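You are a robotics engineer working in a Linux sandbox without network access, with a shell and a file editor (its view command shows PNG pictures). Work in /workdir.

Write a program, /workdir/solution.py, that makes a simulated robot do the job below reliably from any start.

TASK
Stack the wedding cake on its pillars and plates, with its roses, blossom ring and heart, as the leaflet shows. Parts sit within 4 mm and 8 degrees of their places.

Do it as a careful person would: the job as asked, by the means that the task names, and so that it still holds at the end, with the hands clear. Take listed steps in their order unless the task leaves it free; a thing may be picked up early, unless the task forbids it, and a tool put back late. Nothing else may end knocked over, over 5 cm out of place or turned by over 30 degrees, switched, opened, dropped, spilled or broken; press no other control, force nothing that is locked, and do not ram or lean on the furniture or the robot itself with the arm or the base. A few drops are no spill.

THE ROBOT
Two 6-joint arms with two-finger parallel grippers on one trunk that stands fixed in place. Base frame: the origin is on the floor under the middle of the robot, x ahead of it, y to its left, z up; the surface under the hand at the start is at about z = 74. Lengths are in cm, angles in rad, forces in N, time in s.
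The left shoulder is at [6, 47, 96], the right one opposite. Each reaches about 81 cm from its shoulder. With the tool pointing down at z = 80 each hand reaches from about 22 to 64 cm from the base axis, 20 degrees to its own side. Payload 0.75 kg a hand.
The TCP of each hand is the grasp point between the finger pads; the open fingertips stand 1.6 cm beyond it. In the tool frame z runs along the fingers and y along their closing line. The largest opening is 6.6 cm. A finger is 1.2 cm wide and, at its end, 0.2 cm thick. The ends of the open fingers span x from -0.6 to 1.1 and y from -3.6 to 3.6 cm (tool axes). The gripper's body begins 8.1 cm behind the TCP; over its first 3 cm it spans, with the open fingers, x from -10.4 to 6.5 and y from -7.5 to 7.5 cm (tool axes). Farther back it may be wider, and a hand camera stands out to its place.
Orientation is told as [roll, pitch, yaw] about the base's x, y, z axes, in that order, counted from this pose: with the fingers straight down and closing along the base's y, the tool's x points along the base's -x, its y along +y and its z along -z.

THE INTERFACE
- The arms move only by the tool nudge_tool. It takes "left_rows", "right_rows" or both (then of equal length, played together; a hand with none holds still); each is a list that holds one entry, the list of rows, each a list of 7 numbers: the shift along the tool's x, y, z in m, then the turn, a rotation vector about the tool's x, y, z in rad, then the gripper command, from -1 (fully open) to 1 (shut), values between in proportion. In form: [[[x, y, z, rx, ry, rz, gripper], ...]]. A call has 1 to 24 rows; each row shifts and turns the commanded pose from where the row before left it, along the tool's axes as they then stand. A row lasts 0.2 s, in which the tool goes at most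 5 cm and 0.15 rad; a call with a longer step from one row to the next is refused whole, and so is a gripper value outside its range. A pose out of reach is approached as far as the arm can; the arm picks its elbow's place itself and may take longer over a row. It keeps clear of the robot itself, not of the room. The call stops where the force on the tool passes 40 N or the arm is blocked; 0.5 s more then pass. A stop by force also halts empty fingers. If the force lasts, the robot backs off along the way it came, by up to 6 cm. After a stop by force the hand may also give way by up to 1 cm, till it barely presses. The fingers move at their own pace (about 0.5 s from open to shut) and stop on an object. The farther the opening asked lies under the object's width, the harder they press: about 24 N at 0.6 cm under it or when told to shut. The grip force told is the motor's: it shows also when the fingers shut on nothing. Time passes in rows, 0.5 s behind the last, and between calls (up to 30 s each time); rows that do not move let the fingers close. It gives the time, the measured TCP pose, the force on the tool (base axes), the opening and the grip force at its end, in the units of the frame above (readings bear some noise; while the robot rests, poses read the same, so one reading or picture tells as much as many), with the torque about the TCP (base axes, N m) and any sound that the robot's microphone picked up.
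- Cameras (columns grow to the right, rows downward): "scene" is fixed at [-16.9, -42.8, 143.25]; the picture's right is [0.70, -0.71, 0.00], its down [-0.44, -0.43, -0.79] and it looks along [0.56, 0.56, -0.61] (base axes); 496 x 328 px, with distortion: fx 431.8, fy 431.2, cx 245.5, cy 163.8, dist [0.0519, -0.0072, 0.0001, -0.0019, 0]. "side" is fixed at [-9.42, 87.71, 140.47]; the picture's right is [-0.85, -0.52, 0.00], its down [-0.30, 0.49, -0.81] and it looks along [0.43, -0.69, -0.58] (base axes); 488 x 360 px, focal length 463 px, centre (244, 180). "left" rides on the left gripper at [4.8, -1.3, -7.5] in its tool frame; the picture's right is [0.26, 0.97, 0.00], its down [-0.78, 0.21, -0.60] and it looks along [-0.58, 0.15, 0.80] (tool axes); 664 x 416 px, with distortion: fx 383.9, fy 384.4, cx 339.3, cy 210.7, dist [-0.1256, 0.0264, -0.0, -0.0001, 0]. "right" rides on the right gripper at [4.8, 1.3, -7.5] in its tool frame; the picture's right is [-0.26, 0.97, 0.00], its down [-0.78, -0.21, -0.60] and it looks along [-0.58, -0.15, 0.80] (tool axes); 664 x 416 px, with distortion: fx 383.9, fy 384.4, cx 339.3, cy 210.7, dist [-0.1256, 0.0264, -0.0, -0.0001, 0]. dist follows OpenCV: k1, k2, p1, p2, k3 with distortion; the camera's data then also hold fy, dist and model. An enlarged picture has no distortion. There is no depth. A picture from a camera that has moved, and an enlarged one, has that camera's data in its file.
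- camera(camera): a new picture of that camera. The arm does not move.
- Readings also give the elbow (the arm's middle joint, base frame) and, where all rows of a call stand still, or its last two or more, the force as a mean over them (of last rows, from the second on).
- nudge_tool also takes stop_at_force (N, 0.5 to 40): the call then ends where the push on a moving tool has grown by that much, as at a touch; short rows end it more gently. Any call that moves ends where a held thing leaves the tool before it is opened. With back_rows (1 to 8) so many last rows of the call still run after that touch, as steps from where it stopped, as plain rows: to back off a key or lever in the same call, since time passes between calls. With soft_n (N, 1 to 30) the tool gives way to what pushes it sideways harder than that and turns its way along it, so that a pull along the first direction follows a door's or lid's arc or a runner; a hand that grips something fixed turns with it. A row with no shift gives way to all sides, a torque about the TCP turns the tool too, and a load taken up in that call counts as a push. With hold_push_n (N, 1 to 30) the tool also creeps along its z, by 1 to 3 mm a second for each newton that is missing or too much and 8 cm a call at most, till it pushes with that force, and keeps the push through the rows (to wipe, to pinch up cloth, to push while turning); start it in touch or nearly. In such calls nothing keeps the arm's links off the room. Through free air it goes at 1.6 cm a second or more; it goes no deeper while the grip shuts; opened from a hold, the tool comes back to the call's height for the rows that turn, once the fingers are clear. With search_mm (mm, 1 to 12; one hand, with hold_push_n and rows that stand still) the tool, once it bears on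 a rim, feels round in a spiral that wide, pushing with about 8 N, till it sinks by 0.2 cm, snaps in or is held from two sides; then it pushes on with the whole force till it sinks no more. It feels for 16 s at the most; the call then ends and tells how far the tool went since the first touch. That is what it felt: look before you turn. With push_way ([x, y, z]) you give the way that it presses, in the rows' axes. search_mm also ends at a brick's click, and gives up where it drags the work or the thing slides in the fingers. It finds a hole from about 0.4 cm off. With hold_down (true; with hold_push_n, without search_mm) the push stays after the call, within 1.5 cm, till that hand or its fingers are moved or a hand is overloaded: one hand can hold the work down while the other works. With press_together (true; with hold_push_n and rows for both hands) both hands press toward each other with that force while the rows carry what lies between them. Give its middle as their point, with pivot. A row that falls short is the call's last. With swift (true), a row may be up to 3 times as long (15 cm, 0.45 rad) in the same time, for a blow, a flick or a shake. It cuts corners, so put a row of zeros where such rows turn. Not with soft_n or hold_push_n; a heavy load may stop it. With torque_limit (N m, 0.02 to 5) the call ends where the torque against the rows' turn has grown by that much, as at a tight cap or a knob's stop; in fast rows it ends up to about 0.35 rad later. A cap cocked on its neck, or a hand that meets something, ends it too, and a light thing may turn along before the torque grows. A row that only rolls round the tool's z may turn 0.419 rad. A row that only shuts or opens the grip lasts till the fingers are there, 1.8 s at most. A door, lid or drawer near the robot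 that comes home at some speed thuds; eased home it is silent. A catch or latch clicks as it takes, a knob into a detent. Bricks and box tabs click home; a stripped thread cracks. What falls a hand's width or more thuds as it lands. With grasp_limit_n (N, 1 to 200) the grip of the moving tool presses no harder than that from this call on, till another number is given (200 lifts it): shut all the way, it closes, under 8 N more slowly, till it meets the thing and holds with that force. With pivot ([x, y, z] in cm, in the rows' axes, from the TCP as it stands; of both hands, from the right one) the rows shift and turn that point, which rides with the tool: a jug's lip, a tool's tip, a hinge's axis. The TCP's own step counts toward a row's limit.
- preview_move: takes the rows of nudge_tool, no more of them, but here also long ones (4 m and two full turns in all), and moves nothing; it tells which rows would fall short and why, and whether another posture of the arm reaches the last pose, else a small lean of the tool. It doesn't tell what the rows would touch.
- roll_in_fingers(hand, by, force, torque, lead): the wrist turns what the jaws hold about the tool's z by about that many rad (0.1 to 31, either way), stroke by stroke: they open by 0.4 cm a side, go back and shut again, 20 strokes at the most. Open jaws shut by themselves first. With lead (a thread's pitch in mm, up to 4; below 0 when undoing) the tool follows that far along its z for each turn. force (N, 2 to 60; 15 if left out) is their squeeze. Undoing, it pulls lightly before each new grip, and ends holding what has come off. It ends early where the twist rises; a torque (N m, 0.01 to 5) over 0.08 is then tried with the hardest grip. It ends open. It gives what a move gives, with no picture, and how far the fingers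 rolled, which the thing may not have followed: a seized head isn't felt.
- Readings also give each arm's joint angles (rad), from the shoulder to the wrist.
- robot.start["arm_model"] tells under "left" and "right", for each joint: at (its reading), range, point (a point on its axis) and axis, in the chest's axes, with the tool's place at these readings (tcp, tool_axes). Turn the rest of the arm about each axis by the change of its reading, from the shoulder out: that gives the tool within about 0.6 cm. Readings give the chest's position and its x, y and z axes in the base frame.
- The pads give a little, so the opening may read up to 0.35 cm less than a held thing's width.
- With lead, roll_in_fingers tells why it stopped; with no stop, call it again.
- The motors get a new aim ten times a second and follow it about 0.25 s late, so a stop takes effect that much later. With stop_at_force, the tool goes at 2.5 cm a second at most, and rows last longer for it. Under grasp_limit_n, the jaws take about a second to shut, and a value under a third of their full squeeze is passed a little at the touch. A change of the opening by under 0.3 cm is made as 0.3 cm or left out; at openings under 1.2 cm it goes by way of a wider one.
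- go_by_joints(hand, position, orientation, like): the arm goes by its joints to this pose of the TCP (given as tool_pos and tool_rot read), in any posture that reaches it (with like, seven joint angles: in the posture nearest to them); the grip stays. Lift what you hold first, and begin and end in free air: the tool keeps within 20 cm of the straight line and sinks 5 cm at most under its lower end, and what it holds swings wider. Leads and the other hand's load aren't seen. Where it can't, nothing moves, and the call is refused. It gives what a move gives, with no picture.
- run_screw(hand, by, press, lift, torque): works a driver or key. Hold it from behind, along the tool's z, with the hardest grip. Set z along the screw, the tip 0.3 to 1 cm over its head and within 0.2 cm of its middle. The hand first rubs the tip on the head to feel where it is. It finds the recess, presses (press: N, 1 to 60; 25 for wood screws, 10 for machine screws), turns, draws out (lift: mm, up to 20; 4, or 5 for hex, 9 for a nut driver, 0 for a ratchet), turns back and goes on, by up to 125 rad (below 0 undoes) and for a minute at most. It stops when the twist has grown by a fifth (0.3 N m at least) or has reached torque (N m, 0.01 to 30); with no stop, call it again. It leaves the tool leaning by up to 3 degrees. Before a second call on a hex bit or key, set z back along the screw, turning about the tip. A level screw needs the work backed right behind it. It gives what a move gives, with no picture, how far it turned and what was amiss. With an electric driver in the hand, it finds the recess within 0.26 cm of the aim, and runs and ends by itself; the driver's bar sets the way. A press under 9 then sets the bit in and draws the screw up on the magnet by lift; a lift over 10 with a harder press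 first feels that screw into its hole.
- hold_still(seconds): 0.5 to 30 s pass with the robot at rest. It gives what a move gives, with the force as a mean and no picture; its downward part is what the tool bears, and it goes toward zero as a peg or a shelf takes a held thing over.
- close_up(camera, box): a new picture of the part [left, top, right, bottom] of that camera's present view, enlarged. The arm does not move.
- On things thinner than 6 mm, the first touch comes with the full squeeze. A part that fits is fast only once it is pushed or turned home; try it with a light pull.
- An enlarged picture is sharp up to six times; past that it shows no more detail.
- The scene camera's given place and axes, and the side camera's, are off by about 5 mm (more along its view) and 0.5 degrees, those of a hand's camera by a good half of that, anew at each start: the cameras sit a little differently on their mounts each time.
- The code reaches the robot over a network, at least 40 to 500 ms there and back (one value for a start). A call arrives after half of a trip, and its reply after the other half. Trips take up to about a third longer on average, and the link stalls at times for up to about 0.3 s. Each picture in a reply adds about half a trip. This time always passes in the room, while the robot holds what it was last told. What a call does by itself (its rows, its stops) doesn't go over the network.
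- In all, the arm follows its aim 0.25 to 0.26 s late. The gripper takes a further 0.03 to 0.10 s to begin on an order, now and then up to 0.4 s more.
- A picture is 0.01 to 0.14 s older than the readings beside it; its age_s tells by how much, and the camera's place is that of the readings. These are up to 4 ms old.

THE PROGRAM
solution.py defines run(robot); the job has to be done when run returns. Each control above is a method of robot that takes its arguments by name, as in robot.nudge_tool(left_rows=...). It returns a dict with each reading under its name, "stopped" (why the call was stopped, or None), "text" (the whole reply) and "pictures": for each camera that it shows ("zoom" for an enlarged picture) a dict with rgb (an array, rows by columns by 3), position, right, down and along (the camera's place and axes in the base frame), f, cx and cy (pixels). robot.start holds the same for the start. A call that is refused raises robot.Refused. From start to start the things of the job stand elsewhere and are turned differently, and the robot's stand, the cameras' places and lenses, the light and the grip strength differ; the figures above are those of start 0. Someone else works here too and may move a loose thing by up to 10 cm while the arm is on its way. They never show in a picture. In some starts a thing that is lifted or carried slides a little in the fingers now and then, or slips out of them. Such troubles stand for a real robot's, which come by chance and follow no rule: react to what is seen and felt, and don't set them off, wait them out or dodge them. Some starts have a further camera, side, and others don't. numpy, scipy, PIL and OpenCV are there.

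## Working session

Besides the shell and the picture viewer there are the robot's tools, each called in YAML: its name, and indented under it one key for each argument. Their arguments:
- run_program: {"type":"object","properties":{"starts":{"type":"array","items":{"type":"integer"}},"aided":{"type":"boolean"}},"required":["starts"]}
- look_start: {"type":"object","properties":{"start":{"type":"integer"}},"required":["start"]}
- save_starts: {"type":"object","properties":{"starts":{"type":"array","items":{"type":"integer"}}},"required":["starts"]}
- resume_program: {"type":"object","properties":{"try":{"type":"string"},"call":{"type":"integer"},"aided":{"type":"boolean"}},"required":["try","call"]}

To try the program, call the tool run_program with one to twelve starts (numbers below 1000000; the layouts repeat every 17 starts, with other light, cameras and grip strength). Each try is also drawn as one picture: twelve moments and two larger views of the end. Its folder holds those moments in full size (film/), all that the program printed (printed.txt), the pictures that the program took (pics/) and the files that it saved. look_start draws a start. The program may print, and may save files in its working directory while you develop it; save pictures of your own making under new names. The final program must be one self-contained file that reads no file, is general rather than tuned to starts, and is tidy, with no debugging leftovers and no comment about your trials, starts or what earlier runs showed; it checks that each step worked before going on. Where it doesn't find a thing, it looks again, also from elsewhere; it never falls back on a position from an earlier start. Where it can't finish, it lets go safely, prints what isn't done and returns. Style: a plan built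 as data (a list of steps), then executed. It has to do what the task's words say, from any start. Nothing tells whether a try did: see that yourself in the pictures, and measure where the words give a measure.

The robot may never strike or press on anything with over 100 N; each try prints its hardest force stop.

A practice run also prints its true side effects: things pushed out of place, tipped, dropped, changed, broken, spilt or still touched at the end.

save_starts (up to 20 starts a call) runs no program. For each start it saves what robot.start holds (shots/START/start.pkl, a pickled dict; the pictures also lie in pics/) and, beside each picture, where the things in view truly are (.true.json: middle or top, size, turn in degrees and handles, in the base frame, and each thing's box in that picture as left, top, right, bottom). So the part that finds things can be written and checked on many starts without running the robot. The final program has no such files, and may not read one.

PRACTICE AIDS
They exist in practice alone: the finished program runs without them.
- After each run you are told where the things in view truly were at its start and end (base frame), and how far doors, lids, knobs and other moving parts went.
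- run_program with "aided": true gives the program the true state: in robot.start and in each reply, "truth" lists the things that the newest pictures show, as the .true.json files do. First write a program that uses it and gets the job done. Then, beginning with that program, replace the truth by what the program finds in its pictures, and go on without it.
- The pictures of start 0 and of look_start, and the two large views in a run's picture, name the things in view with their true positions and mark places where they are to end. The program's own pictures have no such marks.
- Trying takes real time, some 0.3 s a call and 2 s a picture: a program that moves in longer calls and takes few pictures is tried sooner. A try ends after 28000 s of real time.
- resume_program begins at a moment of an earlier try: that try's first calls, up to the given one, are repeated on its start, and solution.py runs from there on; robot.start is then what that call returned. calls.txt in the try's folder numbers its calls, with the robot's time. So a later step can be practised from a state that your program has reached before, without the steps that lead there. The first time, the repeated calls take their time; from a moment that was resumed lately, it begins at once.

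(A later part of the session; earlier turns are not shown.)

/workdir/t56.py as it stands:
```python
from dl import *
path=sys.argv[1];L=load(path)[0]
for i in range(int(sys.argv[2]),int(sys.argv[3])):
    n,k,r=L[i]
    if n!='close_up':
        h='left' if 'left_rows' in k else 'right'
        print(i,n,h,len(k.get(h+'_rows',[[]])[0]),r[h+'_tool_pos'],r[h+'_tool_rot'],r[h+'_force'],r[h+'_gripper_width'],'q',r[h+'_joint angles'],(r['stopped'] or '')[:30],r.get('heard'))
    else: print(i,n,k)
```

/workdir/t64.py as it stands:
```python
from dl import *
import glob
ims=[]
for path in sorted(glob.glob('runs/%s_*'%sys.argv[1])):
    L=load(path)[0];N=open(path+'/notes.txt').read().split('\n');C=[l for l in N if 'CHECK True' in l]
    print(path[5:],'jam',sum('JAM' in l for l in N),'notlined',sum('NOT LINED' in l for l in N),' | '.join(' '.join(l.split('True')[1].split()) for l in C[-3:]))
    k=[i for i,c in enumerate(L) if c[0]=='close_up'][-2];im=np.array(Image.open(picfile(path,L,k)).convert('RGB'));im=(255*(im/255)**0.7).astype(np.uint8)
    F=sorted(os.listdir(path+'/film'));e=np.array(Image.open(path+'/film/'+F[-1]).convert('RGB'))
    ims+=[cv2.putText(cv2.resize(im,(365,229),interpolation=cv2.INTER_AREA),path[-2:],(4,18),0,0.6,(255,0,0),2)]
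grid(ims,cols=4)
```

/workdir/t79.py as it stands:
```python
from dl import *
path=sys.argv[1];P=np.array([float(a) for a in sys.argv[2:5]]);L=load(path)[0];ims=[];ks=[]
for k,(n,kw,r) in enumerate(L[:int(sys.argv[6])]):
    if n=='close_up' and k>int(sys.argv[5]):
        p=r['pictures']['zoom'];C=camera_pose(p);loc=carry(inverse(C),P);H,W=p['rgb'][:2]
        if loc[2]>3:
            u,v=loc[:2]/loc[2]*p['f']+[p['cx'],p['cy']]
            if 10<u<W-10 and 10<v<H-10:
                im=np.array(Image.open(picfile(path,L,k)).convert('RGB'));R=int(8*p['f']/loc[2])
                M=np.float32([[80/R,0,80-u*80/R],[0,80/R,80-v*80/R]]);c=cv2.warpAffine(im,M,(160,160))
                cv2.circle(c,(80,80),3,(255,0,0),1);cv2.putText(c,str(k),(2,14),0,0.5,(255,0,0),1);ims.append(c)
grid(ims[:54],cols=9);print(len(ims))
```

View /workdir/view/a.png

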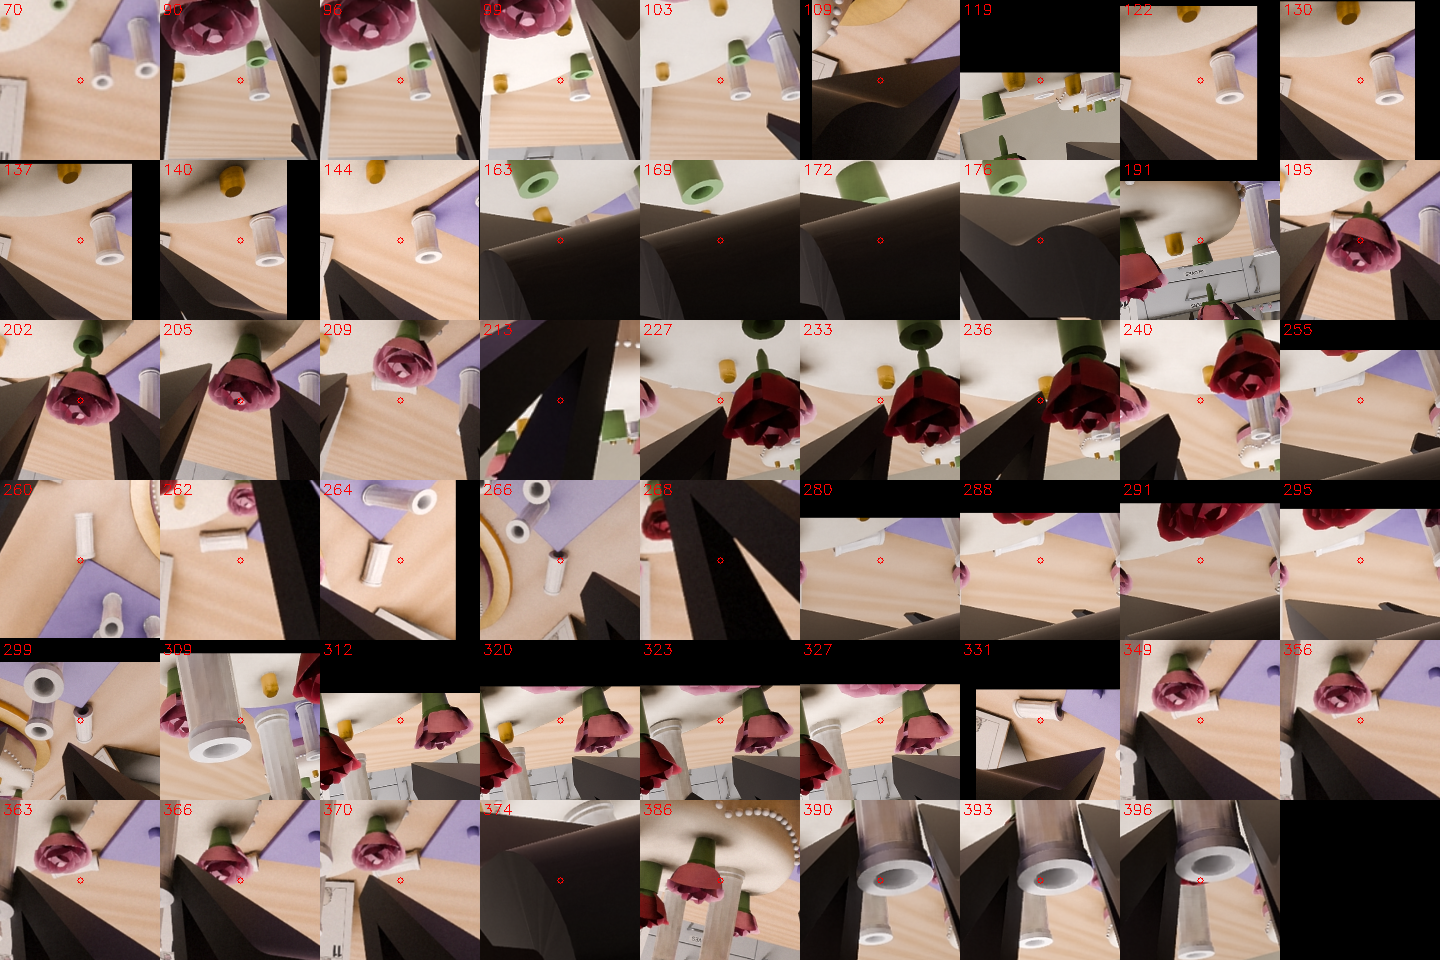

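run_program:
  starts: [97,99,84,85,86,87,88,89,90,91,92,93]

```text
start 97: the program ran to its end; ended at 1798 s after 716 calls; force stops 0; side effects: none; picture: runs/028_start97/film.png
truly, at the start (base frame, cm): bottom cake tier middle [33.0, 20.0, 78.1], turned -90.0 degrees; pink sugar rose middle [33.3, 36.2, 76.4], turned 155.0 degrees; pink sugar rose middle [30.6, 3.7, 76.4], turned -90.0 degrees; pink sugar rose middle [28.7, 41.3, 76.4], turned -87.0 degrees; pink sugar rose middle [30.6, -1.5, 76.4], turned -90.0 degrees; red sugar rose middle [23.4, 35.9, 76.6], turned -87.0 degrees; long pillar middle [39.2, 36.6, 77.9], turned -87.0 degrees; long pillar middle [42.6, 5.5, 77.9], turned 61.0 degrees; long pillar middle [38.9, 41.8, 77.9], turned -87.0 degrees; long pillar middle [40.8, -1.5, 77.9], turned -90.0 degrees; large separator plate middle [28.2, -12.1, 76.5], turned -90.0 degrees; middle cake tier middle [41.0, 60.9, 77.9], turned -70.0 degrees; red sugar rose middle [25.0, 3.7, 76.6], turned -90.0 degrees; short pillar middle [46.7, 34.2, 74.9], turned -122.0 degrees; short pillar middle [38.2, 4.5, 77.1], turned 129.0 degrees; short pillar middle [33.9, 41.6, 77.1], turned -87.0 degrees
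truly, at the end (base frame, cm): bottom cake tier middle [33.0, 20.0, 78.1], turned -90.0 degrees; pink sugar rose middle [33.0, 12.8, 82.1], turned -178.0 degrees; pink sugar rose middle [33.0, 27.2, 82.1], turned -45.0 degrees; pink sugar rose middle [40.2, 20.0, 82.1], turned -132.0 degrees; pink sugar rose middle [25.8, 20.0, 82.1], turned -44.0 degrees; red sugar rose middle [33.1, 20.1, 94.1], turned -91.0 degrees; long pillar middle [29.3, 16.3, 83.6], turned -90.0 degrees; long pillar middle [36.7, 23.7, 83.6], turned 46.0 degrees; long pillar middle [36.8, 16.3, 83.6], turned -87.0 degrees; long pillar middle [29.3, 23.7, 83.6], turned -101.0 degrees; large separator plate middle [33.1, 20.1, 87.7], turned -90.0 degrees; middle cake tier middle [33.1, 20.1, 90.3], turned -179.0 degrees; red sugar rose middle [33.0, 20.0, 82.9], turned -136.0 degrees; short pillar middle [35.8, 22.8, 94.0], turned -152.0 degrees; short pillar middle [35.9, 17.5, 94.0], turned 101.0 degrees; short pillar middle [30.4, 22.8, 94.0], turned -57.0 degrees
TROUBLE 104 a part (pink) is not where it should be
stacked 20 1310 s cpu 125 MB 341 pics 242

start 99: the program ran to its end; ended at 2008 s after 887 calls; force stops 0; side effects: none; picture: runs/028_start99/film.png
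truly, at the start (base frame, cm): bottom cake tier middle [44.1, 9.9, 78.1], turned -89.0 degrees; pink sugar rose middle [39.2, 27.1, 76.4], turned -92.0 degrees; pink sugar rose middle [41.8, -5.0, 76.4], turned 108.0 degrees; pink sugar rose middle [39.4, 32.3, 76.4], turned -92.0 degrees; pink sugar rose middle [40.6, -11.5, 76.4], turned -90.0 degrees; red sugar rose middle [33.6, 27.3, 76.6], turned -92.0 degrees; long pillar middle [49.4, 26.7, 77.9], turned -92.0 degrees; long pillar middle [52.7, -4.0, 77.9], turned 173.0 degrees; long pillar middle [48.5, 30.3, 77.9], turned -144.0 degrees; long pillar middle [49.8, -10.0, 77.9], turned 176.0 degrees; large separator plate middle [38.2, -22.1, 76.5], turned -90.0 degrees; middle cake tier middle [53.2, 45.7, 78.0], turned -82.0 degrees; red sugar rose middle [35.0, -6.3, 76.6], turned -90.0 degrees; short pillar middle [44.4, 26.9, 77.1], turned -92.0 degrees; short pillar middle [45.8, -6.3, 77.1], turned -90.0 degrees; short pillar middle [53.5, 24.4, 77.1], turned -172.0 degrees
truly, at the end (base frame, cm): bottom cake tier middle [44.1, 9.9, 78.1], turned -89.0 degrees; pink sugar rose middle [51.3, 10.1, 82.1], turned -121.0 degrees; pink sugar rose middle [36.9, 9.7, 82.1], turned 140.0 degrees; pink sugar rose middle [44.0, 17.1, 82.1], turned -107.0 degrees; pink sugar rose middle [44.3, 2.7, 82.1], turned -90.0 degrees; red sugar rose middle [44.1, 10.0, 94.1], turned -106.0 degrees; long pillar middle [40.4, 13.5, 83.6], turned -123.0 degrees; long pillar middle [40.5, 6.1, 83.6], turned -171.0 degrees; long pillar middle [47.8, 13.7, 83.6], turned 179.0 degrees; long pillar middle [47.9, 6.3, 83.6], turned -155.0 degrees; large separator plate middle [44.1, 10.0, 87.7], turned -89.0 degrees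; middle cake tier middle [44.1, 10.0, 90.3], turned -88.0 degrees; red sugar rose middle [44.1, 9.9, 82.9], turned -120.0 degrees; short pillar middle [46.7, 12.8, 94.0], turned -48.0 degrees; short pillar middle [46.9, 7.4, 94.0], turned -119.0 degrees; short pillar middle [41.4, 12.6, 94.0], turned 137.0 degrees
TROUBLE 506 a part (short) is not where it should be
TROUBLE 674 a part (top) is not where it should be
stacked 20 1547 s cpu 172 MB 298 pics 293

start 84: the program ran to its end; ended at 1769 s after 737 calls; force stops 0; side effects: none; picture: runs/028_start84/film.png
truly, at the start (base frame, cm): bottom cake tier middle [38.7, 9.0, 78.1], turned -90.0 degrees; pink sugar rose middle [35.6, 26.3, 76.4], turned -90.0 degrees; pink sugar rose middle [35.8, -6.4, 76.4], turned -91.0 degrees; pink sugar rose middle [35.7, 34.1, 76.4], turned 104.0 degrees; pink sugar rose middle [34.0, -9.8, 75.8], turned -103.0 degrees; red sugar rose middle [30.0, 26.3, 76.6], turned -90.0 degrees; long pillar middle [45.8, 26.3, 77.9], turned -90.0 degrees; long pillar middle [46.0, -6.5, 77.9], turned -91.0 degrees; long pillar middle [45.8, 31.5, 77.9], turned -90.0 degrees; long pillar middle [46.0, -11.7, 77.9], turned -91.0 degrees; large separator plate middle [33.2, -22.1, 76.5], turned -91.0 degrees; middle cake tier middle [47.3, 47.5, 78.0], turned -57.0 degrees; red sugar rose middle [30.2, -6.3, 76.6], turned -91.0 degrees; short pillar middle [39.8, 28.4, 77.1], turned -95.0 degrees; short pillar middle [41.0, -6.4, 77.1], turned -91.0 degrees; short pillar middle [40.8, 31.5, 77.1], turned -90.0 degrees
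truly, at the end (base frame, cm): bottom cake tier middle [38.7, 9.1, 78.1], turned -90.0 degrees; pink sugar rose middle [45.9, 9.0, 82.1], turned -104.0 degrees; pink sugar rose middle [31.5, 9.1, 82.1], turned -76.0 degrees; pink sugar rose middle [38.7, 16.3, 82.1], turned 92.0 degrees; pink sugar rose middle [38.7, 1.9, 82.1], turned -149.0 degrees; red sugar rose middle [38.7, 9.0, 94.1], turned -118.0 degrees; long pillar middle [42.4, 12.7, 83.6], turned -104.0 degrees; long pillar middle [34.9, 5.4, 83.6], turned -74.0 degrees; long pillar middle [35.0, 12.8, 83.6], turned -120.0 degrees; long pillar middle [42.4, 5.4, 83.6], turned -46.0 degrees; large separator plate middle [38.7, 9.0, 87.7], turned -90.0 degrees; middle cake tier middle [38.7, 9.0, 90.3], turned 180.0 degrees; red sugar rose middle [38.7, 9.0, 82.9], turned -121.0 degrees; short pillar middle [36.0, 11.6, 94.0], turned -110.0 degrees; short pillar middle [36.0, 6.2, 94.0], turned -57.0 degrees; short pillar middle [41.4, 11.7, 94.0], turned -117.0 degrees
stacked 20 1325 s cpu 133 MB 337 pics 250

start 85: the program ran to its end; ended at 1978 s after 835 calls; force stops 0; side effects: none; picture: runs/028_start85/film.png
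truly, at the start (base frame, cm): bottom cake tier middle [37.1, 14.5, 78.1], turned -87.0 degrees; pink sugar rose middle [35.8, 31.8, 76.4], turned -88.0 degrees; pink sugar rose middle [35.6, -1.3, 76.4], turned -90.0 degrees; pink sugar rose middle [35.6, 37.0, 76.4], turned -88.0 degrees; pink sugar rose middle [35.6, -6.5, 76.4], turned -90.0 degrees; red sugar rose middle [30.2, 31.5, 76.6], turned -88.0 degrees; long pillar middle [46.0, 32.1, 77.9], turned -88.0 degrees; long pillar middle [48.4, -0.2, 77.9], turned 175.0 degrees; long pillar middle [46.3, 40.7, 77.9], turned 49.0 degrees; long pillar middle [47.2, -8.6, 77.9], turned 80.0 degrees; large separator plate middle [33.2, -17.1, 76.5], turned -90.0 degrees; middle cake tier middle [47.0, 53.5, 78.0], turned -52.0 degrees; red sugar rose middle [30.0, -1.3, 76.6], turned -90.0 degrees; short pillar middle [41.0, 32.0, 77.1], turned -88.0 degrees; short pillar middle [40.8, -1.3, 77.1], turned -90.0 degrees; short pillar middle [40.8, 37.1, 77.1], turned -88.0 degrees
truly, at the end (base frame, cm): bottom cake tier middle [29.3, 15.1, 78.1], turned -87.0 degrees; pink sugar rose middle [29.0, 22.3, 82.1], turned -116.0 degrees; pink sugar rose middle [22.1, 14.7, 82.1], turned -45.0 degrees; pink sugar rose middle [36.5, 15.4, 82.1], turned -119.0 degrees; pink sugar rose middle [29.7, 7.8, 82.1], turned -82.0 degrees; red sugar rose middle [29.4, 14.9, 94.1], turned -104.0 degrees; long pillar middle [32.9, 18.9, 83.6], turned -73.0 degrees; long pillar middle [33.2, 11.5, 83.6], turned 144.0 degrees; long pillar middle [25.5, 18.6, 83.6], turned -11.0 degrees; long pillar middle [25.8, 11.1, 83.6], turned 125.0 degrees; large separator plate middle [29.4, 15.0, 87.7], turned 93.0 degrees; middle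 cake tier middle [29.5, 15.0, 90.3], turned -88.0 degrees; red sugar rose middle [29.3, 15.0, 82.9], turned -118.0 degrees; short pillar middle [32.1, 17.8, 94.0], turned -102.0 degrees; short pillar middle [32.3, 12.4, 94.0], turned -71.0 degrees; short pillar middle [26.7, 17.5, 94.0], turned -147.0 degrees
RESURVEY the bottom tier has been moved
TROUBLE 444 a part (large) is not where it should be
stacked 20 1367 s cpu 137 MB 314 pics 278

start 86: the program ran to its end; ended at 1840 s after 806 calls; force stops 0; side effects: none; picture: runs/028_start86/film.png
truly, at the start (base frame, cm): bottom cake tier middle [38.0, 15.0, 78.1], turned -90.0 degrees; pink sugar rose middle [34.1, 32.8, 76.4], turned -91.0 degrees; pink sugar rose middle [35.6, -1.3, 76.4], turned -90.0 degrees; pink sugar rose middle [34.1, 38.0, 76.4], turned -91.0 degrees; pink sugar rose middle [35.6, -6.5, 76.4], turned -90.0 degrees; red sugar rose middle [28.5, 32.9, 76.6], turned -91.0 degrees; long pillar middle [44.3, 32.7, 77.9], turned -91.0 degrees; long pillar middle [47.7, 0.7, 77.9], turned -125.0 degrees; long pillar middle [44.3, 37.9, 77.9], turned -91.0 degrees; long pillar middle [45.8, -6.5, 77.9], turned -90.0 degrees; large separator plate middle [33.2, -17.1, 76.5], turned -90.0 degrees; middle cake tier middle [44.7, 54.1, 78.0], turned -1.0 degrees; red sugar rose middle [30.0, -1.3, 76.6], turned -90.0 degrees; short pillar middle [39.3, 32.8, 77.1], turned -91.0 degrees; short pillar middle [53.4, 0.9, 74.9], turned -80.0 degrees; short pillar middle [39.3, 38.0, 77.1], turned -91.0 degrees
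truly, at the end (base frame, cm): bottom cake tier middle [38.0, 15.0, 78.1], turned -90.0 degrees; pink sugar rose middle [45.2, 15.0, 82.1], turned -133.0 degrees; pink sugar rose middle [30.8, 15.0, 82.1], turned -58.0 degrees; pink sugar rose middle [38.0, 22.1, 82.1], turned -108.0 degrees; pink sugar rose middle [38.0, 7.8, 82.1], turned -60.0 degrees; red sugar rose middle [38.1, 15.0, 94.1], turned -77.0 degrees; long pillar middle [34.3, 18.7, 83.6], turned -93.0 degrees; long pillar middle [41.7, 11.3, 83.6], turned -139.0 degrees; long pillar middle [41.8, 18.7, 83.6], turned -103.0 degrees; long pillar middle [34.3, 11.3, 83.6], turned -50.0 degrees; large separator plate middle [38.1, 15.0, 87.7], turned -90.0 degrees; middle cake tier middle [38.1, 14.9, 90.3], turned -91.0 degrees; red sugar rose middle [38.0, 15.0, 82.9], turned -121.0 degrees; short pillar middle [40.7, 12.2, 94.0], turned -31.0 degrees; short pillar middle [35.4, 12.3, 94.0], turned 174.0 degrees; short pillar middle [40.8, 17.6, 94.0], turned -114.0 degrees
TROUBLE 666 a part (ring) is not where it should be
TROUBLE 753 a part (heart) is not where it should be
stacked 20 1364 s cpu 146 MB 321 pics 277

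start 87: the program ran to its end; ended at 1976 s after 805 calls; force stops 0; side effects: none; picture: runs/028_start87/film.png
truly, at the start (base frame, cm): bottom cake tier middle [36.7, 5.1, 78.1], turned -91.0 degrees; pink sugar rose middle [52.0, 21.5, 75.0], turned 179.0 degrees; pink sugar rose middle [35.6, -11.3, 76.4], turned -90.0 degrees; pink sugar rose middle [35.8, 26.8, 76.4], turned -90.0 degrees; pink sugar rose middle [35.6, -16.5, 76.4], turned -90.0 degrees; red sugar rose middle [30.2, 21.5, 76.6], turned -90.0 degrees; long pillar middle [46.0, 21.6, 77.9], turned -90.0 degrees; long pillar middle [44.5, -10.6, 77.9], turned 173.0 degrees; long pillar middle [46.0, 26.8, 77.9], turned -90.0 degrees; long pillar middle [45.3, -14.5, 77.9], turned -97.0 degrees; large separator plate middle [33.2, -27.1, 76.5], turned -90.0 degrees; middle cake tier middle [46.2, 38.1, 78.0], turned 168.0 degrees; red sugar rose middle [30.0, -11.3, 76.6], turned -90.0 degrees; short pillar middle [41.0, 21.6, 77.1], turned -90.0 degrees; short pillar middle [40.8, -11.3, 77.1], turned -90.0 degrees; short pillar middle [41.0, 25.3, 77.1], turned -117.0 degrees
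truly, at the end (base frame, cm): bottom cake tier middle [36.7, 5.1, 78.1], turned -91.0 degrees; pink sugar rose middle [43.9, 5.0, 82.1], turned 161.0 degrees; pink sugar rose middle [36.5, -2.0, 82.1], turned -74.0 degrees; pink sugar rose middle [36.9, 12.3, 82.1], turned -104.0 degrees; pink sugar rose middle [29.5, 5.3, 82.1], turned -56.0 degrees; red sugar rose middle [36.7, 5.2, 94.1], turned -109.0 degrees; long pillar middle [40.3, 1.4, 83.6], turned -84.0 degrees; long pillar middle [33.0, 8.9, 83.6], turned -143.0 degrees; long pillar middle [40.4, 8.8, 83.6], turned -91.0 degrees; long pillar middle [32.9, 1.5, 83.6], turned -66.0 degrees; large separator plate middle [36.7, 5.2, 87.7], turned -91.0 degrees; middle cake tier middle [36.7, 5.2, 90.3], turned 179.0 degrees; red sugar rose middle [36.6, 5.1, 82.9], turned -18.0 degrees; short pillar middle [39.5, 7.9, 94.0], turned -105.0 degrees; short pillar middle [34.0, 2.6, 94.0], turned -104.0 degrees; short pillar middle [34.1, 8.0, 94.0], turned -86.0 degrees
TROUBLE 749 a part (ring) is not where it should be
stacked 20 1435 s cpu 141 MB 332 pics 265

start 88: the program ran to its end; ended at 1515 s after 720 calls; force stops 0; side effects: none; picture: runs/028_start88/film.png
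truly, at the start (base frame, cm): bottom cake tier middle [34.7, 10.6, 78.1], turned -89.0 degrees; pink sugar rose middle [30.6, 26.3, 76.4], turned -90.0 degrees; pink sugar rose middle [30.6, -6.3, 76.4], turned -90.0 degrees; pink sugar rose middle [30.6, 31.5, 76.4], turned -90.0 degrees; pink sugar rose middle [30.6, -11.5, 76.4], turned -90.0 degrees; red sugar rose middle [25.0, 26.3, 76.6], turned -90.0 degrees; long pillar middle [40.8, 26.3, 77.9], turned -90.0 degrees; long pillar middle [42.6, -4.1, 77.9], turned 5.0 degrees; long pillar middle [48.6, 26.8, 74.9], turned -90.0 degrees; long pillar middle [40.8, -11.5, 77.9], turned -90.0 degrees; large separator plate middle [28.2, -22.1, 76.5], turned -90.0 degrees; middle cake tier middle [45.4, 47.9, 78.0], turned -129.0 degrees; red sugar rose middle [25.0, -6.3, 76.6], turned -90.0 degrees; short pillar middle [35.8, 26.3, 77.1], turned -90.0 degrees; short pillar middle [37.7, -6.2, 77.1], turned -163.0 degrees; short pillar middle [33.9, 35.6, 77.1], turned -16.0 degrees
truly, at the end (base frame, cm): bottom cake tier middle [34.7, 10.6, 78.1], turned -89.0 degrees; pink sugar rose middle [41.9, 10.7, 82.1], turned -104.0 degrees; pink sugar rose middle [34.8, 3.4, 82.1], turned -75.0 degrees; pink sugar rose middle [34.7, 17.8, 82.1], turned -105.0 degrees; pink sugar rose middle [27.5, 10.6, 82.1], turned -60.0 degrees; red sugar rose middle [34.9, 10.6, 94.1], turned -57.0 degrees; long pillar middle [38.4, 14.4, 83.6], turned -91.0 degrees; long pillar middle [38.5, 7.0, 83.6], turned 19.0 degrees; long pillar middle [31.0, 14.3, 83.6], turned 14.0 degrees; long pillar middle [31.1, 6.9, 83.6], turned -43.0 degrees; large separator plate middle [34.8, 10.7, 87.7], turned -179.0 degrees; middle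 cake tier middle [34.9, 10.6, 90.3], turned -180.0 degrees; red sugar rose middle [34.7, 10.6, 82.9], turned -83.0 degrees; short pillar middle [32.2, 13.3, 94.0], turned -45.0 degrees; short pillar middle [37.6, 7.9, 94.0], turned -75.0 degrees; short pillar middle [37.5, 13.3, 94.0], turned -31.0 degrees
stacked 20 1222 s cpu 125 MB 341 pics 247

start 89: the program ran to its end; ended at 1667 s after 711 calls; force stops 0; side effects: none; picture: runs/028_start89/film.png
truly, at the start (base frame, cm): bottom cake tier middle [33.0, 10.0, 78.1], turned -90.0 degrees; pink sugar rose middle [28.9, 34.6, 76.4], turned -75.0 degrees; pink sugar rose middle [31.5, -4.6, 76.4], turned 9.0 degrees; pink sugar rose middle [35.0, 36.6, 76.4], turned 3.0 degrees; pink sugar rose middle [29.4, -11.6, 76.4], turned -97.0 degrees; red sugar rose middle [24.6, 26.3, 76.6], turned -89.0 degrees; long pillar middle [40.4, 26.7, 77.9], turned -89.0 degrees; long pillar middle [44.7, -2.2, 74.9], turned 164.0 degrees; long pillar middle [39.9, 34.8, 77.9], turned 63.0 degrees; long pillar middle [33.7, -9.3, 77.9], turned -120.0 degrees; large separator plate middle [25.7, -21.8, 76.5], turned -97.0 degrees; middle cake tier middle [38.4, 48.2, 78.0], turned 92.0 degrees; red sugar rose middle [24.5, -5.8, 76.6], turned -97.0 degrees; short pillar middle [43.8, 24.5, 77.1], turned -119.0 degrees; short pillar middle [36.9, -5.2, 77.1], turned 113.0 degrees; short pillar middle [35.2, 31.8, 77.1], turned -89.0 degrees
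truly, at the end (base frame, cm): bottom cake tier middle [33.0, 10.0, 78.1], turned -90.0 degrees; pink sugar rose middle [40.2, 10.0, 82.1], turned -120.0 degrees; pink sugar rose middle [33.0, 2.8, 82.1], turned 24.0 degrees; pink sugar rose middle [33.0, 17.2, 82.1], turned -42.0 degrees; pink sugar rose middle [25.8, 10.0, 82.1], turned -82.0 degrees; red sugar rose middle [33.2, 10.0, 94.1], turned -60.0 degrees; long pillar middle [36.7, 13.7, 83.6], turned -87.0 degrees; long pillar middle [29.4, 6.3, 83.6], turned 75.0 degrees; long pillar middle [29.3, 13.7, 83.6], turned 57.0 degrees; long pillar middle [36.7, 6.3, 83.6], turned -44.0 degrees; large separator plate middle [33.1, 10.0, 87.7], turned -180.0 degrees; middle cake tier middle [33.2, 9.9, 90.3], turned 1.0 degrees; red sugar rose middle [33.0, 10.0, 82.9], turned 159.0 degrees; short pillar middle [35.8, 12.7, 94.0], turned -133.0 degrees; short pillar middle [35.9, 7.3, 94.0], turned 94.0 degrees; short pillar middle [30.5, 12.6, 94.0], turned -58.0 degrees
TROUBLE 687 a part (heart) is not where it should be
stacked 20 1275 s cpu 136 MB 357 pics 244

start 90: the program ran to its end; ended at 1816 s after 830 calls; force stops 0; side effects: none; picture: runs/028_start90/film.png
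truly, at the start (base frame, cm): bottom cake tier middle [33.0, 10.0, 78.1], turned -90.0 degrees; pink sugar rose middle [30.8, 28.8, 76.4], turned -95.0 degrees; pink sugar rose middle [30.6, -6.3, 76.4], turned -90.0 degrees; pink sugar rose middle [33.2, 33.7, 75.8], turned -172.0 degrees; pink sugar rose middle [30.6, -11.5, 76.4], turned -90.0 degrees; red sugar rose middle [25.2, 29.3, 76.6], turned -95.0 degrees; long pillar middle [41.0, 28.0, 77.9], turned -95.0 degrees; long pillar middle [39.1, -4.3, 77.9], turned -169.0 degrees; long pillar middle [41.4, 33.2, 77.9], turned -95.0 degrees; long pillar middle [39.6, -12.6, 77.9], turned 16.0 degrees; large separator plate middle [28.2, -22.1, 76.5], turned -90.0 degrees; middle cake tier middle [41.0, 45.5, 78.0], turned 174.0 degrees; red sugar rose middle [25.0, -6.3, 76.6], turned -90.0 degrees; short pillar middle [34.6, 26.8, 77.1], turned 98.0 degrees; short pillar middle [49.0, -4.7, 74.9], turned 139.0 degrees; short pillar middle [36.4, 33.6, 77.1], turned -95.0 degrees
truly, at the end (base frame, cm): bottom cake tier middle [33.0, 10.0, 78.1], turned -90.0 degrees; pink sugar rose middle [40.2, 10.0, 82.1], turned -109.0 degrees; pink sugar rose middle [33.0, 17.2, 82.1], turned -60.0 degrees; pink sugar rose middle [33.0, 2.8, 82.1], turned 146.0 degrees; pink sugar rose middle [25.8, 10.0, 82.1], turned -55.0 degrees; red sugar rose middle [33.2, 9.9, 94.1], turned -94.0 degrees; long pillar middle [36.7, 13.7, 83.6], turned -109.0 degrees; long pillar middle [29.3, 6.3, 83.6], turned -138.0 degrees; long pillar middle [29.3, 13.7, 83.6], turned -94.0 degrees; long pillar middle [36.7, 6.3, 83.6], turned 92.0 degrees; large separator plate middle [33.1, 10.0, 87.7], turned -180.0 degrees;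 middle cake tier middle [33.1, 9.9, 90.3], turned 91.0 degrees; red sugar rose middle [33.0, 10.0, 82.9], turned -105.0 degrees; short pillar middle [35.9, 7.3, 94.0], turned 157.0 degrees; short pillar middle [30.4, 12.6, 94.0], turned -116.0 degrees; short pillar middle [35.8, 12.7, 94.0], turned -108.0 degrees
TROUBLE 768 a part (ring) is not where it should be
stacked 20 1321 s cpu 144 MB 348 pics 268

start 91: the program ran to its end; ended at 2053 s after 836 calls; force stops 0; side effects: none; picture: runs/028_start91/film.png
truly, at the start (base frame, cm): bottom cake tier middle [31.3, 10.5, 78.1], turned -90.0 degrees; pink sugar rose middle [30.6, 26.3, 76.4], turned -90.0 degrees; pink sugar rose middle [30.6, -6.3, 76.4], turned -90.0 degrees; pink sugar rose middle [28.9, 33.1, 76.4], turned 176.0 degrees; pink sugar rose middle [30.6, -11.5, 76.4], turned -90.0 degrees; red sugar rose middle [25.0, 26.3, 76.6], turned -90.0 degrees; long pillar middle [40.8, 26.3, 77.9], turned -90.0 degrees; long pillar middle [40.8, -6.3, 77.9], turned -90.0 degrees; long pillar middle [45.3, 26.8, 77.9], turned 35.0 degrees; long pillar middle [40.8, -11.5, 77.9], turned -90.0 degrees; large separator plate middle [28.2, -22.1, 76.5], turned -90.0 degrees; middle cake tier middle [44.5, 44.6, 78.0], turned -44.0 degrees; red sugar rose middle [25.0, -6.3, 76.6], turned -90.0 degrees; short pillar middle [37.4, 33.1, 77.1], turned 123.0 degrees; short pillar middle [35.8, -6.3, 77.1], turned -90.0 degrees; short pillar middle [33.6, 32.7, 77.1], turned 139.0 degrees
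truly, at the end (base frame, cm): bottom cake tier middle [31.3, 10.5, 78.1], turned -90.0 degrees; pink sugar rose middle [38.4, 10.6, 82.1], turned -105.0 degrees; pink sugar rose middle [24.1, 10.5, 82.1], turned -60.0 degrees; pink sugar rose middle [31.2, 17.7, 82.1], turned 148.0 degrees; pink sugar rose middle [31.3, 3.4, 82.1], turned -61.0 degrees; red sugar rose middle [31.3, 10.4, 94.1], turned -71.0 degrees; long pillar middle [34.9, 14.3, 83.6], turned -105.0 degrees; long pillar middle [27.6, 6.8, 83.6], turned 36.0 degrees; long pillar middle [27.5, 14.2, 83.6], turned -10.0 degrees; long pillar middle [35.0, 6.9, 83.6], turned -38.0 degrees; large separator plate middle [31.3, 10.5, 87.7], turned -179.0 degrees; middle cake tier middle [31.3, 10.4, 90.3], turned -89.0 degrees; red sugar rose middle [31.3, 10.5, 82.9], turned -106.0 degrees; short pillar middle [33.9, 13.1, 94.0], turned 110.0 degrees; short pillar middle [34.0, 7.7, 94.0], turned -73.0 degrees; short pillar middle [28.6, 13.0, 94.0], turned 109.0 degrees
stacked 20 1466 s cpu 140 MB 318 pics 268

start 92: the program ran to its end; ended at 1659 s after 721 calls; force stops 0; side effects: none; picture: runs/028_start92/film.png
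truly, at the start (base frame, cm): bottom cake tier middle [34.3, 5.0, 78.1], turned -90.0 degrees; pink sugar rose middle [36.1, 31.0, 76.4], turned 172.0 degrees; pink sugar rose middle [40.7, -9.2, 76.4], turned 6.0 degrees; pink sugar rose middle [30.6, 26.5, 76.4], turned -90.0 degrees; pink sugar rose middle [30.6, -16.5, 76.4], turned -90.0 degrees; red sugar rose middle [26.2, 20.0, 76.6], turned -106.0 degrees; long pillar middle [43.4, 21.4, 77.9], turned 127.0 degrees; long pillar middle [45.2, -9.5, 77.9], turned 163.0 degrees; long pillar middle [40.7, 29.5, 77.9], turned 179.0 degrees; long pillar middle [40.8, -16.5, 77.9], turned -90.0 degrees; large separator plate middle [28.2, -27.1, 76.5], turned -90.0 degrees; middle cake tier middle [41.6, 45.3, 78.0], turned -62.0 degrees; red sugar rose middle [25.0, -11.3, 76.6], turned -90.0 degrees; short pillar middle [35.8, 21.3, 77.1], turned -90.0 degrees; short pillar middle [35.8, -11.3, 77.1], turned -90.0 degrees; short pillar middle [34.4, 25.2, 77.1], turned -106.0 degrees
truly, at the end (base frame, cm): bottom cake tier middle [34.3, 5.0, 78.1], turned -90.0 degrees; pink sugar rose middle [34.3, 12.2, 82.1], turned 142.0 degrees; pink sugar rose middle [34.3, -2.2, 82.1], turned 21.0 degrees; pink sugar rose middle [41.5, 4.9, 82.1], turned -119.0 degrees; pink sugar rose middle [27.1, 5.0, 82.1], turned -59.0 degrees; red sugar rose middle [34.2, 4.9, 94.1], turned -92.0 degrees; long pillar middle [30.5, 1.3, 83.6], turned 98.0 degrees; long pillar middle [38.0, 1.3, 83.6], turned 176.0 degrees; long pillar middle [30.6, 8.7, 83.6], turned 133.0 degrees; long pillar middle [38.0, 8.7, 83.6], turned 15.0 degrees; large separator plate middle [34.2, 4.9, 87.7], turned 90.0 degrees; middle cake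 tier middle [34.2, 4.9, 90.3], turned 179.0 degrees; red sugar rose middle [34.3, 5.0, 82.9], turned -105.0 degrees; short pillar middle [37.0, 7.5, 94.0], turned -89.0 degrees; short pillar middle [36.9, 2.1, 94.0], turned 13.0 degrees; short pillar middle [31.5, 7.6, 94.0], turned -61.0 degrees
stacked 20 1207 s cpu 137 MB 346 pics 242

start 93: the program ran to its end; ended at 1623 s after 710 calls; force stops 0; side effects: none; picture: runs/028_start93/film.png
truly, at the start (base frame, cm): bottom cake tier middle [43.0, 0.0, 78.1], turned -90.0 degrees; pink sugar rose middle [38.8, 18.3, 76.4], turned -88.0 degrees; pink sugar rose middle [40.3, -16.2, 76.4], turned -87.0 degrees; pink sugar rose middle [38.7, 23.5, 76.4], turned -88.0 degrees; pink sugar rose middle [40.6, -21.4, 76.4], turned -87.0 degrees; red sugar rose middle [33.3, 18.1, 76.6], turned -88.0 degrees; long pillar middle [49.0, 18.6, 77.9], turned -88.0 degrees; long pillar middle [50.2, -14.0, 77.9], turned 12.0 degrees; long pillar middle [48.8, 23.8, 77.9], turned -88.0 degrees; long pillar middle [50.8, -20.9, 77.9], turned -87.0 degrees; large separator plate middle [38.8, -32.1, 76.5], turned -87.0 degrees; middle cake tier middle [52.3, 39.9, 78.0], turned -84.0 degrees; red sugar rose middle [34.7, -16.5, 76.6], turned -87.0 degrees; short pillar middle [45.4, 19.4, 77.1], turned -109.0 degrees; short pillar middle [44.1, -14.9, 77.1], turned 64.0 degrees; short pillar middle [57.1, 11.4, 76.3], turned 168.0 degrees
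truly, at the end (base frame, cm): bottom cake tier middle [43.0, 0.0, 78.1], turned -90.0 degrees; pink sugar rose middle [43.0, 7.1, 82.1], turned -104.0 degrees; pink sugar rose middle [43.0, -7.3, 82.1], turned -72.0 degrees; pink sugar rose middle [35.8, 0.0, 82.1], turned -117.0 degrees; pink sugar rose middle [50.2, 0.0, 82.1], turned -103.0 degrees; red sugar rose middle [43.0, 0.0, 82.9], turned -116.0 degrees; long pillar middle [46.7, 3.6, 83.6], turned -102.0 degrees; long pillar middle [39.3, -3.8, 83.6], turned 28.0 degrees; long pillar middle [39.3, 3.7, 83.6], turned -102.0 degrees; long pillar middle [46.7, -3.8, 83.6], turned -57.0 degrees; large separator plate middle [43.0, -0.1, 87.7], turned 0.0 degrees; middle cake tier middle [43.0, -0.2, 90.3], turned 179.0 degrees; red sugar rose middle [43.1, -0.2, 94.1], turned -102.0 degrees; short pillar middle [40.4, 2.6, 94.0], turned -64.0 degrees; short pillar middle [40.3, -2.9, 94.0], turned 63.0 degrees; short pillar middle [45.7, -2.9, 94.0], turned 137.0 degrees
stacked 20 1264 s cpu 141 MB 307 pics 237
```

```bash
cd /workdir; python t64.py 028; for s in 97 85 86 87 89 90; do echo == $s; grep -n "TROUBLE\|JAM\|NOT LINED\|FOUND\|CHECK False\|SET DOWN" runs/028_start$s/notes.txt | cut -c1-170; done; grep -c JAM runs/028_*/notes.txt
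```

```text
028_start84 jam 0 notlined 0 0.72 [ 0.09 -0.43 -0.47 1.18 0.01 -0.88] | 0.46 [ 0.46 0.63 0.2 -1.07 -0.42 -0. ] | 0.70 [-0.48 -0.23 -0.26 -0.01 0.05 0.58]
028_start85 jam 0 notlined 0 0.70 [ 0.26 0.26 -0.43 1.22 -0.29 0.85] | 0.42 [-0.4 0.19 0.4 -1.95 0.12 0. ] | 0.76 [ 0.08 -0.48 -0.36 0.17 -0.18 -0.21]
028_start86 jam 0 notlined 0 0.73 [-0.68 0.42 -0.83 -2.84 0.87 -0.1 ] | 0.50 [-0.08 -0.2 0.52 -1.54 -0.17 -0. ] | 0.71 [ 0.56 0.17 0.33 -0.01 0.03 1.01]
028_start87 jam 1 notlined 0 0.69 [ 1.26 -1.71 -0.49 1.02 -0.88 -1.7 ] | 0.47 [0.15 0.05 1.1 0.51 0.14 0. ] | 0.78 [-0.01 -0.15 -0.78 -0.29 0.22 0.01]
028_start88 jam 1 notlined 0 0.69 [-0.83 -0.5 -0.55 1.56 -0.29 1.07] | 0.46 [-0.15 0.26 0.24 -1.14 -0.46 -0. ] | 0.58 [-0.49 -0.98 1.23 -1.25 0.02 -0.3 ]
028_start89 jam 0 notlined 0 0.70 [ 0.89 0.79 0.12 1.23 -0.88 -0.48] | 0.56 [-0.07 -0.02 0.27 -1.29 -0.15 0. ] | 0.39 [ 0.24 1.01 0.47 0.13 -0.37 -0.65]
028_start90 jam 0 notlined 0 0.67 [-0.42 0.08 0.25 0.87 -0.83 -0.32] | 0.56 [-0.27 0.09 0.77 0.38 -0.07 0. ] | 0.71 [ 0.08 -0.58 -0.35 0.23 -0.02 0.04]
028_start91 jam 1 notlined 0 0.72 [ 0.07 -0.41 -0.29 1.7 -0.63 0.63] | 0.44 [-0.06 0.5 0.13 -0.96 -0.66 -0. ] | 0.74 [-0.36 -0.54 -0.28 0.05 0.09 0.14]
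028_start92 jam 0 notlined 0 0.73 [ 0. -1.44 -0.82 1.2 -0.31 -1.12] | 0.45 [-0.05 0.34 1.05 0.04 0.27 -0. ] | 0.71 [ 0.6 -0.13 0.24 0.12 -0.04 0.1 ]
028_start93 jam 0 notlined 0 0.69 [-0.4 0.11 -0.73 1.96 -0.4 0.35] | 0.51 [-0.12 -0.22 1.26 0.16 0.35 -0. ] | 0.74 [ 0.33 -0.05 -0.81 -0.66 0.07 0.09]
028_start97 jam 0 notlined 0 0.63 [ 0.35 0.21 -1.19 -0.55 -0.56 1.19] | 0.76 [-0.15 -0.08 0.78 -0.75 0.12 -0. ] | 0.68 [ 0.19 -0.73 -0.24 -0.35 0.01 -0.35]
028_start99 jam 1 notlined 1 0.64 [ 0.65 0.35 -0.96 -2. -0.42 -0.58] | 0.48 [-0.02 -0.61 0.89 -0.37 -0.34 0. ] | 0.72 [-0.29 0.56 0.14 0.73 0.26 0.32]
== 97
26:104 TROUBLE a part (pink) is not where it should be [33.16 36.   74.69]  ['execute', 'advance', 'pick']
28:125 FOUND [('short', array([35.78, -1.88, 74.9 ]), 1), ('pink', array([31.73, 36.3 , 76.23]), 89)] missing []
== 85
196:444 TROUBLE a part (large) is not where it should be [ 33.63 -16.61  80.01] held ['execute', 'advance', 'pick', 'glide', 'follow', 'send']
198:465 FOUND [('short', array([41.63, -4.72, 74.9 ]), 0), ('large', array([ 33.6 , -16.85,  74.91]), 0)] missing []
== 86
378:666 TROUBLE a part (ring) is not where it should be [27.24 39.01 74.77]  ['execute', 'advance', 'pick']
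380:688 FOUND [('short', array([35.25, 12.27, 91.55]), 0), ('ring', array([30.61, 34.56, 74.76]), 3)] missing []
424:753   CHECK False 0.73 [ 0.58 -0.01  0.32  0.02  0.18 54.58]
425:753 TROUBLE a part (heart) is not where it should be [ 37.88  15.01 101.17]  ['execute', 'advance', 'check']
428:773   CHECK False 0.43 [ 0.55 -0.7  -0.07 -1.38  1.4  50.03]
429:773 FOUND [('ring', array([ 37.87,  14.94, 100.43]), 2), ('heart', array([ 37.82,  14.88, 101.12]), 4)] missing []
== 87
240:440   JAM
432:749 TROUBLE a part (ring) is not where it should be [ 36.66   5.12 100.41]  ['execute', 'advance', 'check']
436:771 FOUND [('short', array([39.28,  2.51, 91.6 ]), 0), ('ring', array([ 36.73,   5.17, 100.45]), 1)] missing []
== 89
409:687   CHECK False 0.59 [ 0.07  4.76  3.65  2.99 -0.23 -0.18]
410:687 TROUBLE a part (heart) is not where it should be [ 32.99   9.94 101.46]  ['execute', 'advance', 'check']
414:710 FOUND [('short', array([30.35, 12.46, 91.62]), 0), ('heart', array([ 33.01,   9.76, 101.13]), 0)] missing []
== 90
426:768 TROUBLE a part (ring) is not where it should be [ 33.07   9.56 100.43]  ['execute', 'advance', 'check']
430:788 FOUND [('short', array([35.82, 12.27, 91.6 ]), 0), ('ring', array([ 32.98,   9.56, 100.44]), 0)] missing []
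runs/028_start84/notes.txt:0
runs/028_start85/notes.txt:0
runs/028_start86/notes.txt:0
runs/028_start87/notes.txt:1
runs/028_start88/notes.txt:1
runs/028_start89/notes.txt:0
runs/028_start90/notes.txt:0
runs/028_start91/notes.txt:1
runs/028_start92/notes.txt:0
runs/028_start93/notes.txt:0
runs/028_start97/notes.txt:0
runs/028_start99/notes.txt:1
```

View /workdir/view/a.png

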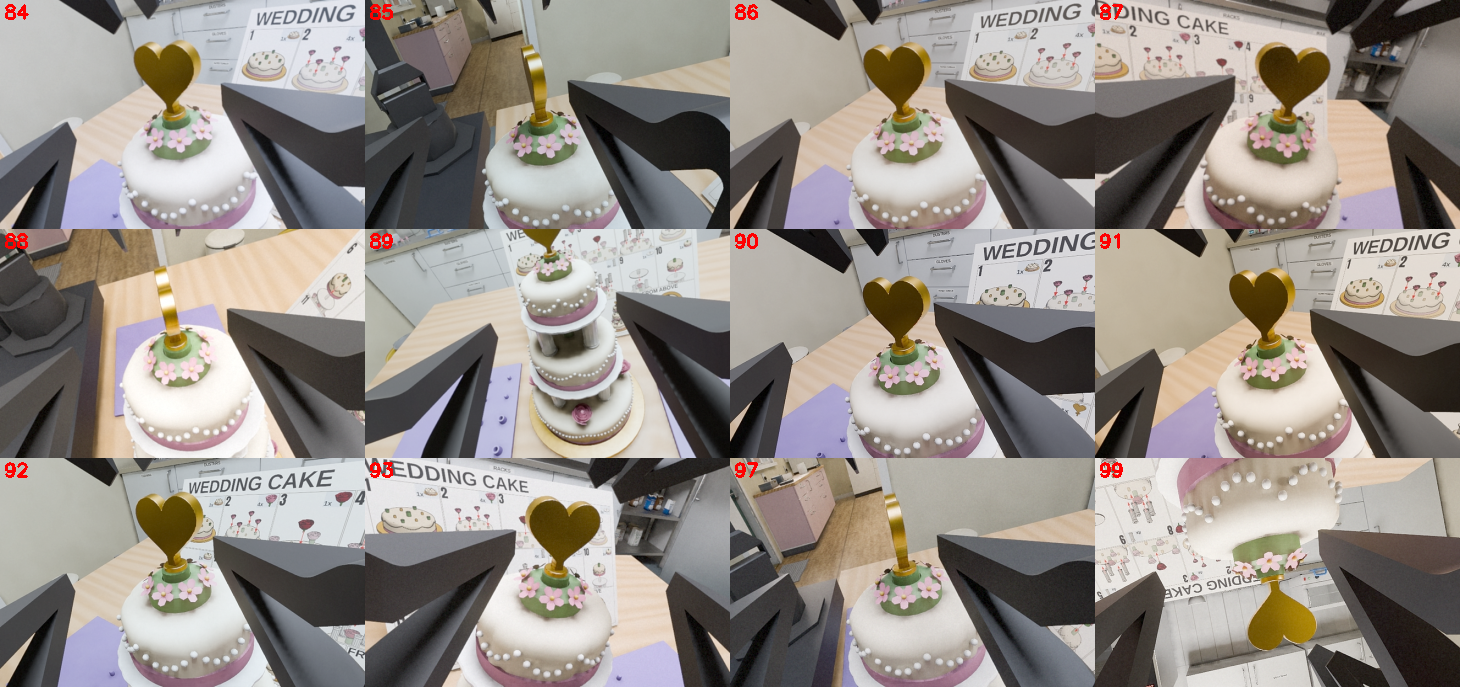

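```bash
cd /workdir; sed -n 22,28p runs/028_start97/notes.txt | cut -c1-180; sed -n 188,197p runs/028_start85/notes.txt | cut -c1-180; python t56.py runs/028_start85 438 445 | cut -c1-150; python t79.py runs/028_start97 33.2 36.1 76.5 10 126
```

```text
102    fit#7 2 bot 0.65/57 pin 0.47/6 moved [ 0.08  0.15 -0.29 -0.95 -0.17 -0.13] slack [-0.98 -1.03  1.47 -0.07 -0.37  0.15]
102   CHECK True 0.48 [ 0.06 -0.11 -0.01 -0.5  -0.28  0.  ]
102 PICK pink left [33.16 36.   74.69] lean 1 tilt 30  spot 2 gap 1.6
104    fit#8 1 pin 0.03/5 moved [ 1.27 -2.63 -0.01  0.01  0.    0.01] slack [-0.07  0.15  0.05  0.    0.    0.  ]
104 TROUBLE a part (pink) is not where it should be [33.16 36.   74.69]  ['execute', 'advance', 'pick']
125    fit#9 7 bot 0.65/370 lef 0.81/106 rig 0.44/16 lar 0.78/37 sma 0.65/64 mid 0.70/50 rin 0.74/63 sho 0.54/19 moved [ 0.23 -0.45  0.96 -0.52 -0.41 -0.43] slack [ 0.37  1.24  0.6
125 FOUND [('short', array([35.78, -1.88, 74.9 ]), 1), ('pink', array([31.73, 36.3 , 76.23]), 89)] missing []
433   CHECK True 0.75 [ 0.14  0.22 -0.09  0.11 -0.11  0.  ]
434 PICK large right [ 33.43 -16.99  74.91] lean 0 tilt 42  spot 0 gap 1.6
437    fit#63 1 lar 0.73/19 moved [ 0.2   2.44  0.02  0.14  0.1  -3.6 ] slack [-0.01 -0.14 -0.13 -0.02 -0.01  0.01]
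438      glide [-1.03 -1.36 -2.6  -0.39  0.1  -0.07]
440      settle 3 [-0.82  0.46 -0.07]
441      glide [-0.33 -0.07 -0.26 -0.03 -0.2  -0.03]
442   shut 1.29
443 STOP stopped in row 8 (right hand): the held thing left the tool; the commanded pose is now the measured one None
444 TROUBLE a part (large) is not where it should be [ 33.63 -16.61  80.01] held ['execute', 'advance', 'pick', 'glide', 'follow', 'send']
465    fit#64 7 bot 0.54/141 lef 0.32/21 rig 0.71/149 top 0.46/38 sho 0.64/122 moved [-0.28  0.04  0.94  0.57  0.55  0.68] slack [-0.37  0.11  0.62 -0.02 -0.07  0.19]
438 nudge_tool right 8 [33.39, -18.57, 79.99] [0.051, -0.751, 1.459] [-7.8, -5.9, 6.7] 3.01 q [0.503, 0.398, 0.0, 2.274, 1.539, 0.627, -2.365]  None
439 nudge_tool right 8 [33.29, -18.63, 79.83] [0.046, -0.751, 1.469] [-6.6, -6.7, 6.5] 3.01 q [0.503, 0.401, 0.0, 2.278, 1.55, 0.627, -2.384]  None
440 nudge_tool right 7 [33.5, -17.33, 78.38] [0.047, -0.751, 1.466] [-7.4, -6.2, 7.0] 3.01 q [0.536, 0.464, 0.0, 2.241, 1.616, 0.613, -2.426]  None
441 nudge_tool right 2 [33.58, -17.19, 78.38] [0.035, -0.752, 1.473] [-2.8, -3.7, 4.9] 1.29 q [0.539, 0.464, 0.0, 2.241, 1.628, 0.607, -2.438]  None
442 nudge_tool right 9 [33.59, -17.23, 81.21] [0.039, -0.747, 1.473] [-2.3, -1.0, 1.4] 0.0 q [0.539, 0.372, 0.0, 2.244, 1.492, 0.606, -2.274] stopped 
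443 hold_still right 0 [33.59, -17.23, 81.21] [0.037, -0.747, 1.473] [1.5, 0.5, 1.3] 0.0 q [0.539, 0.372, 0.0, 2.244, 1.492, 0.606, -2.276]  None
444 nudge_tool right 24 [40.17, -51.8, 106.89] [0.023, -0.225, -0.143] [1.9, 0.7, -9.0] 0.0 q [-0.155, -0.195, 0.0, 1.773, 0.026, 1.339, -0.017]  None
25
```

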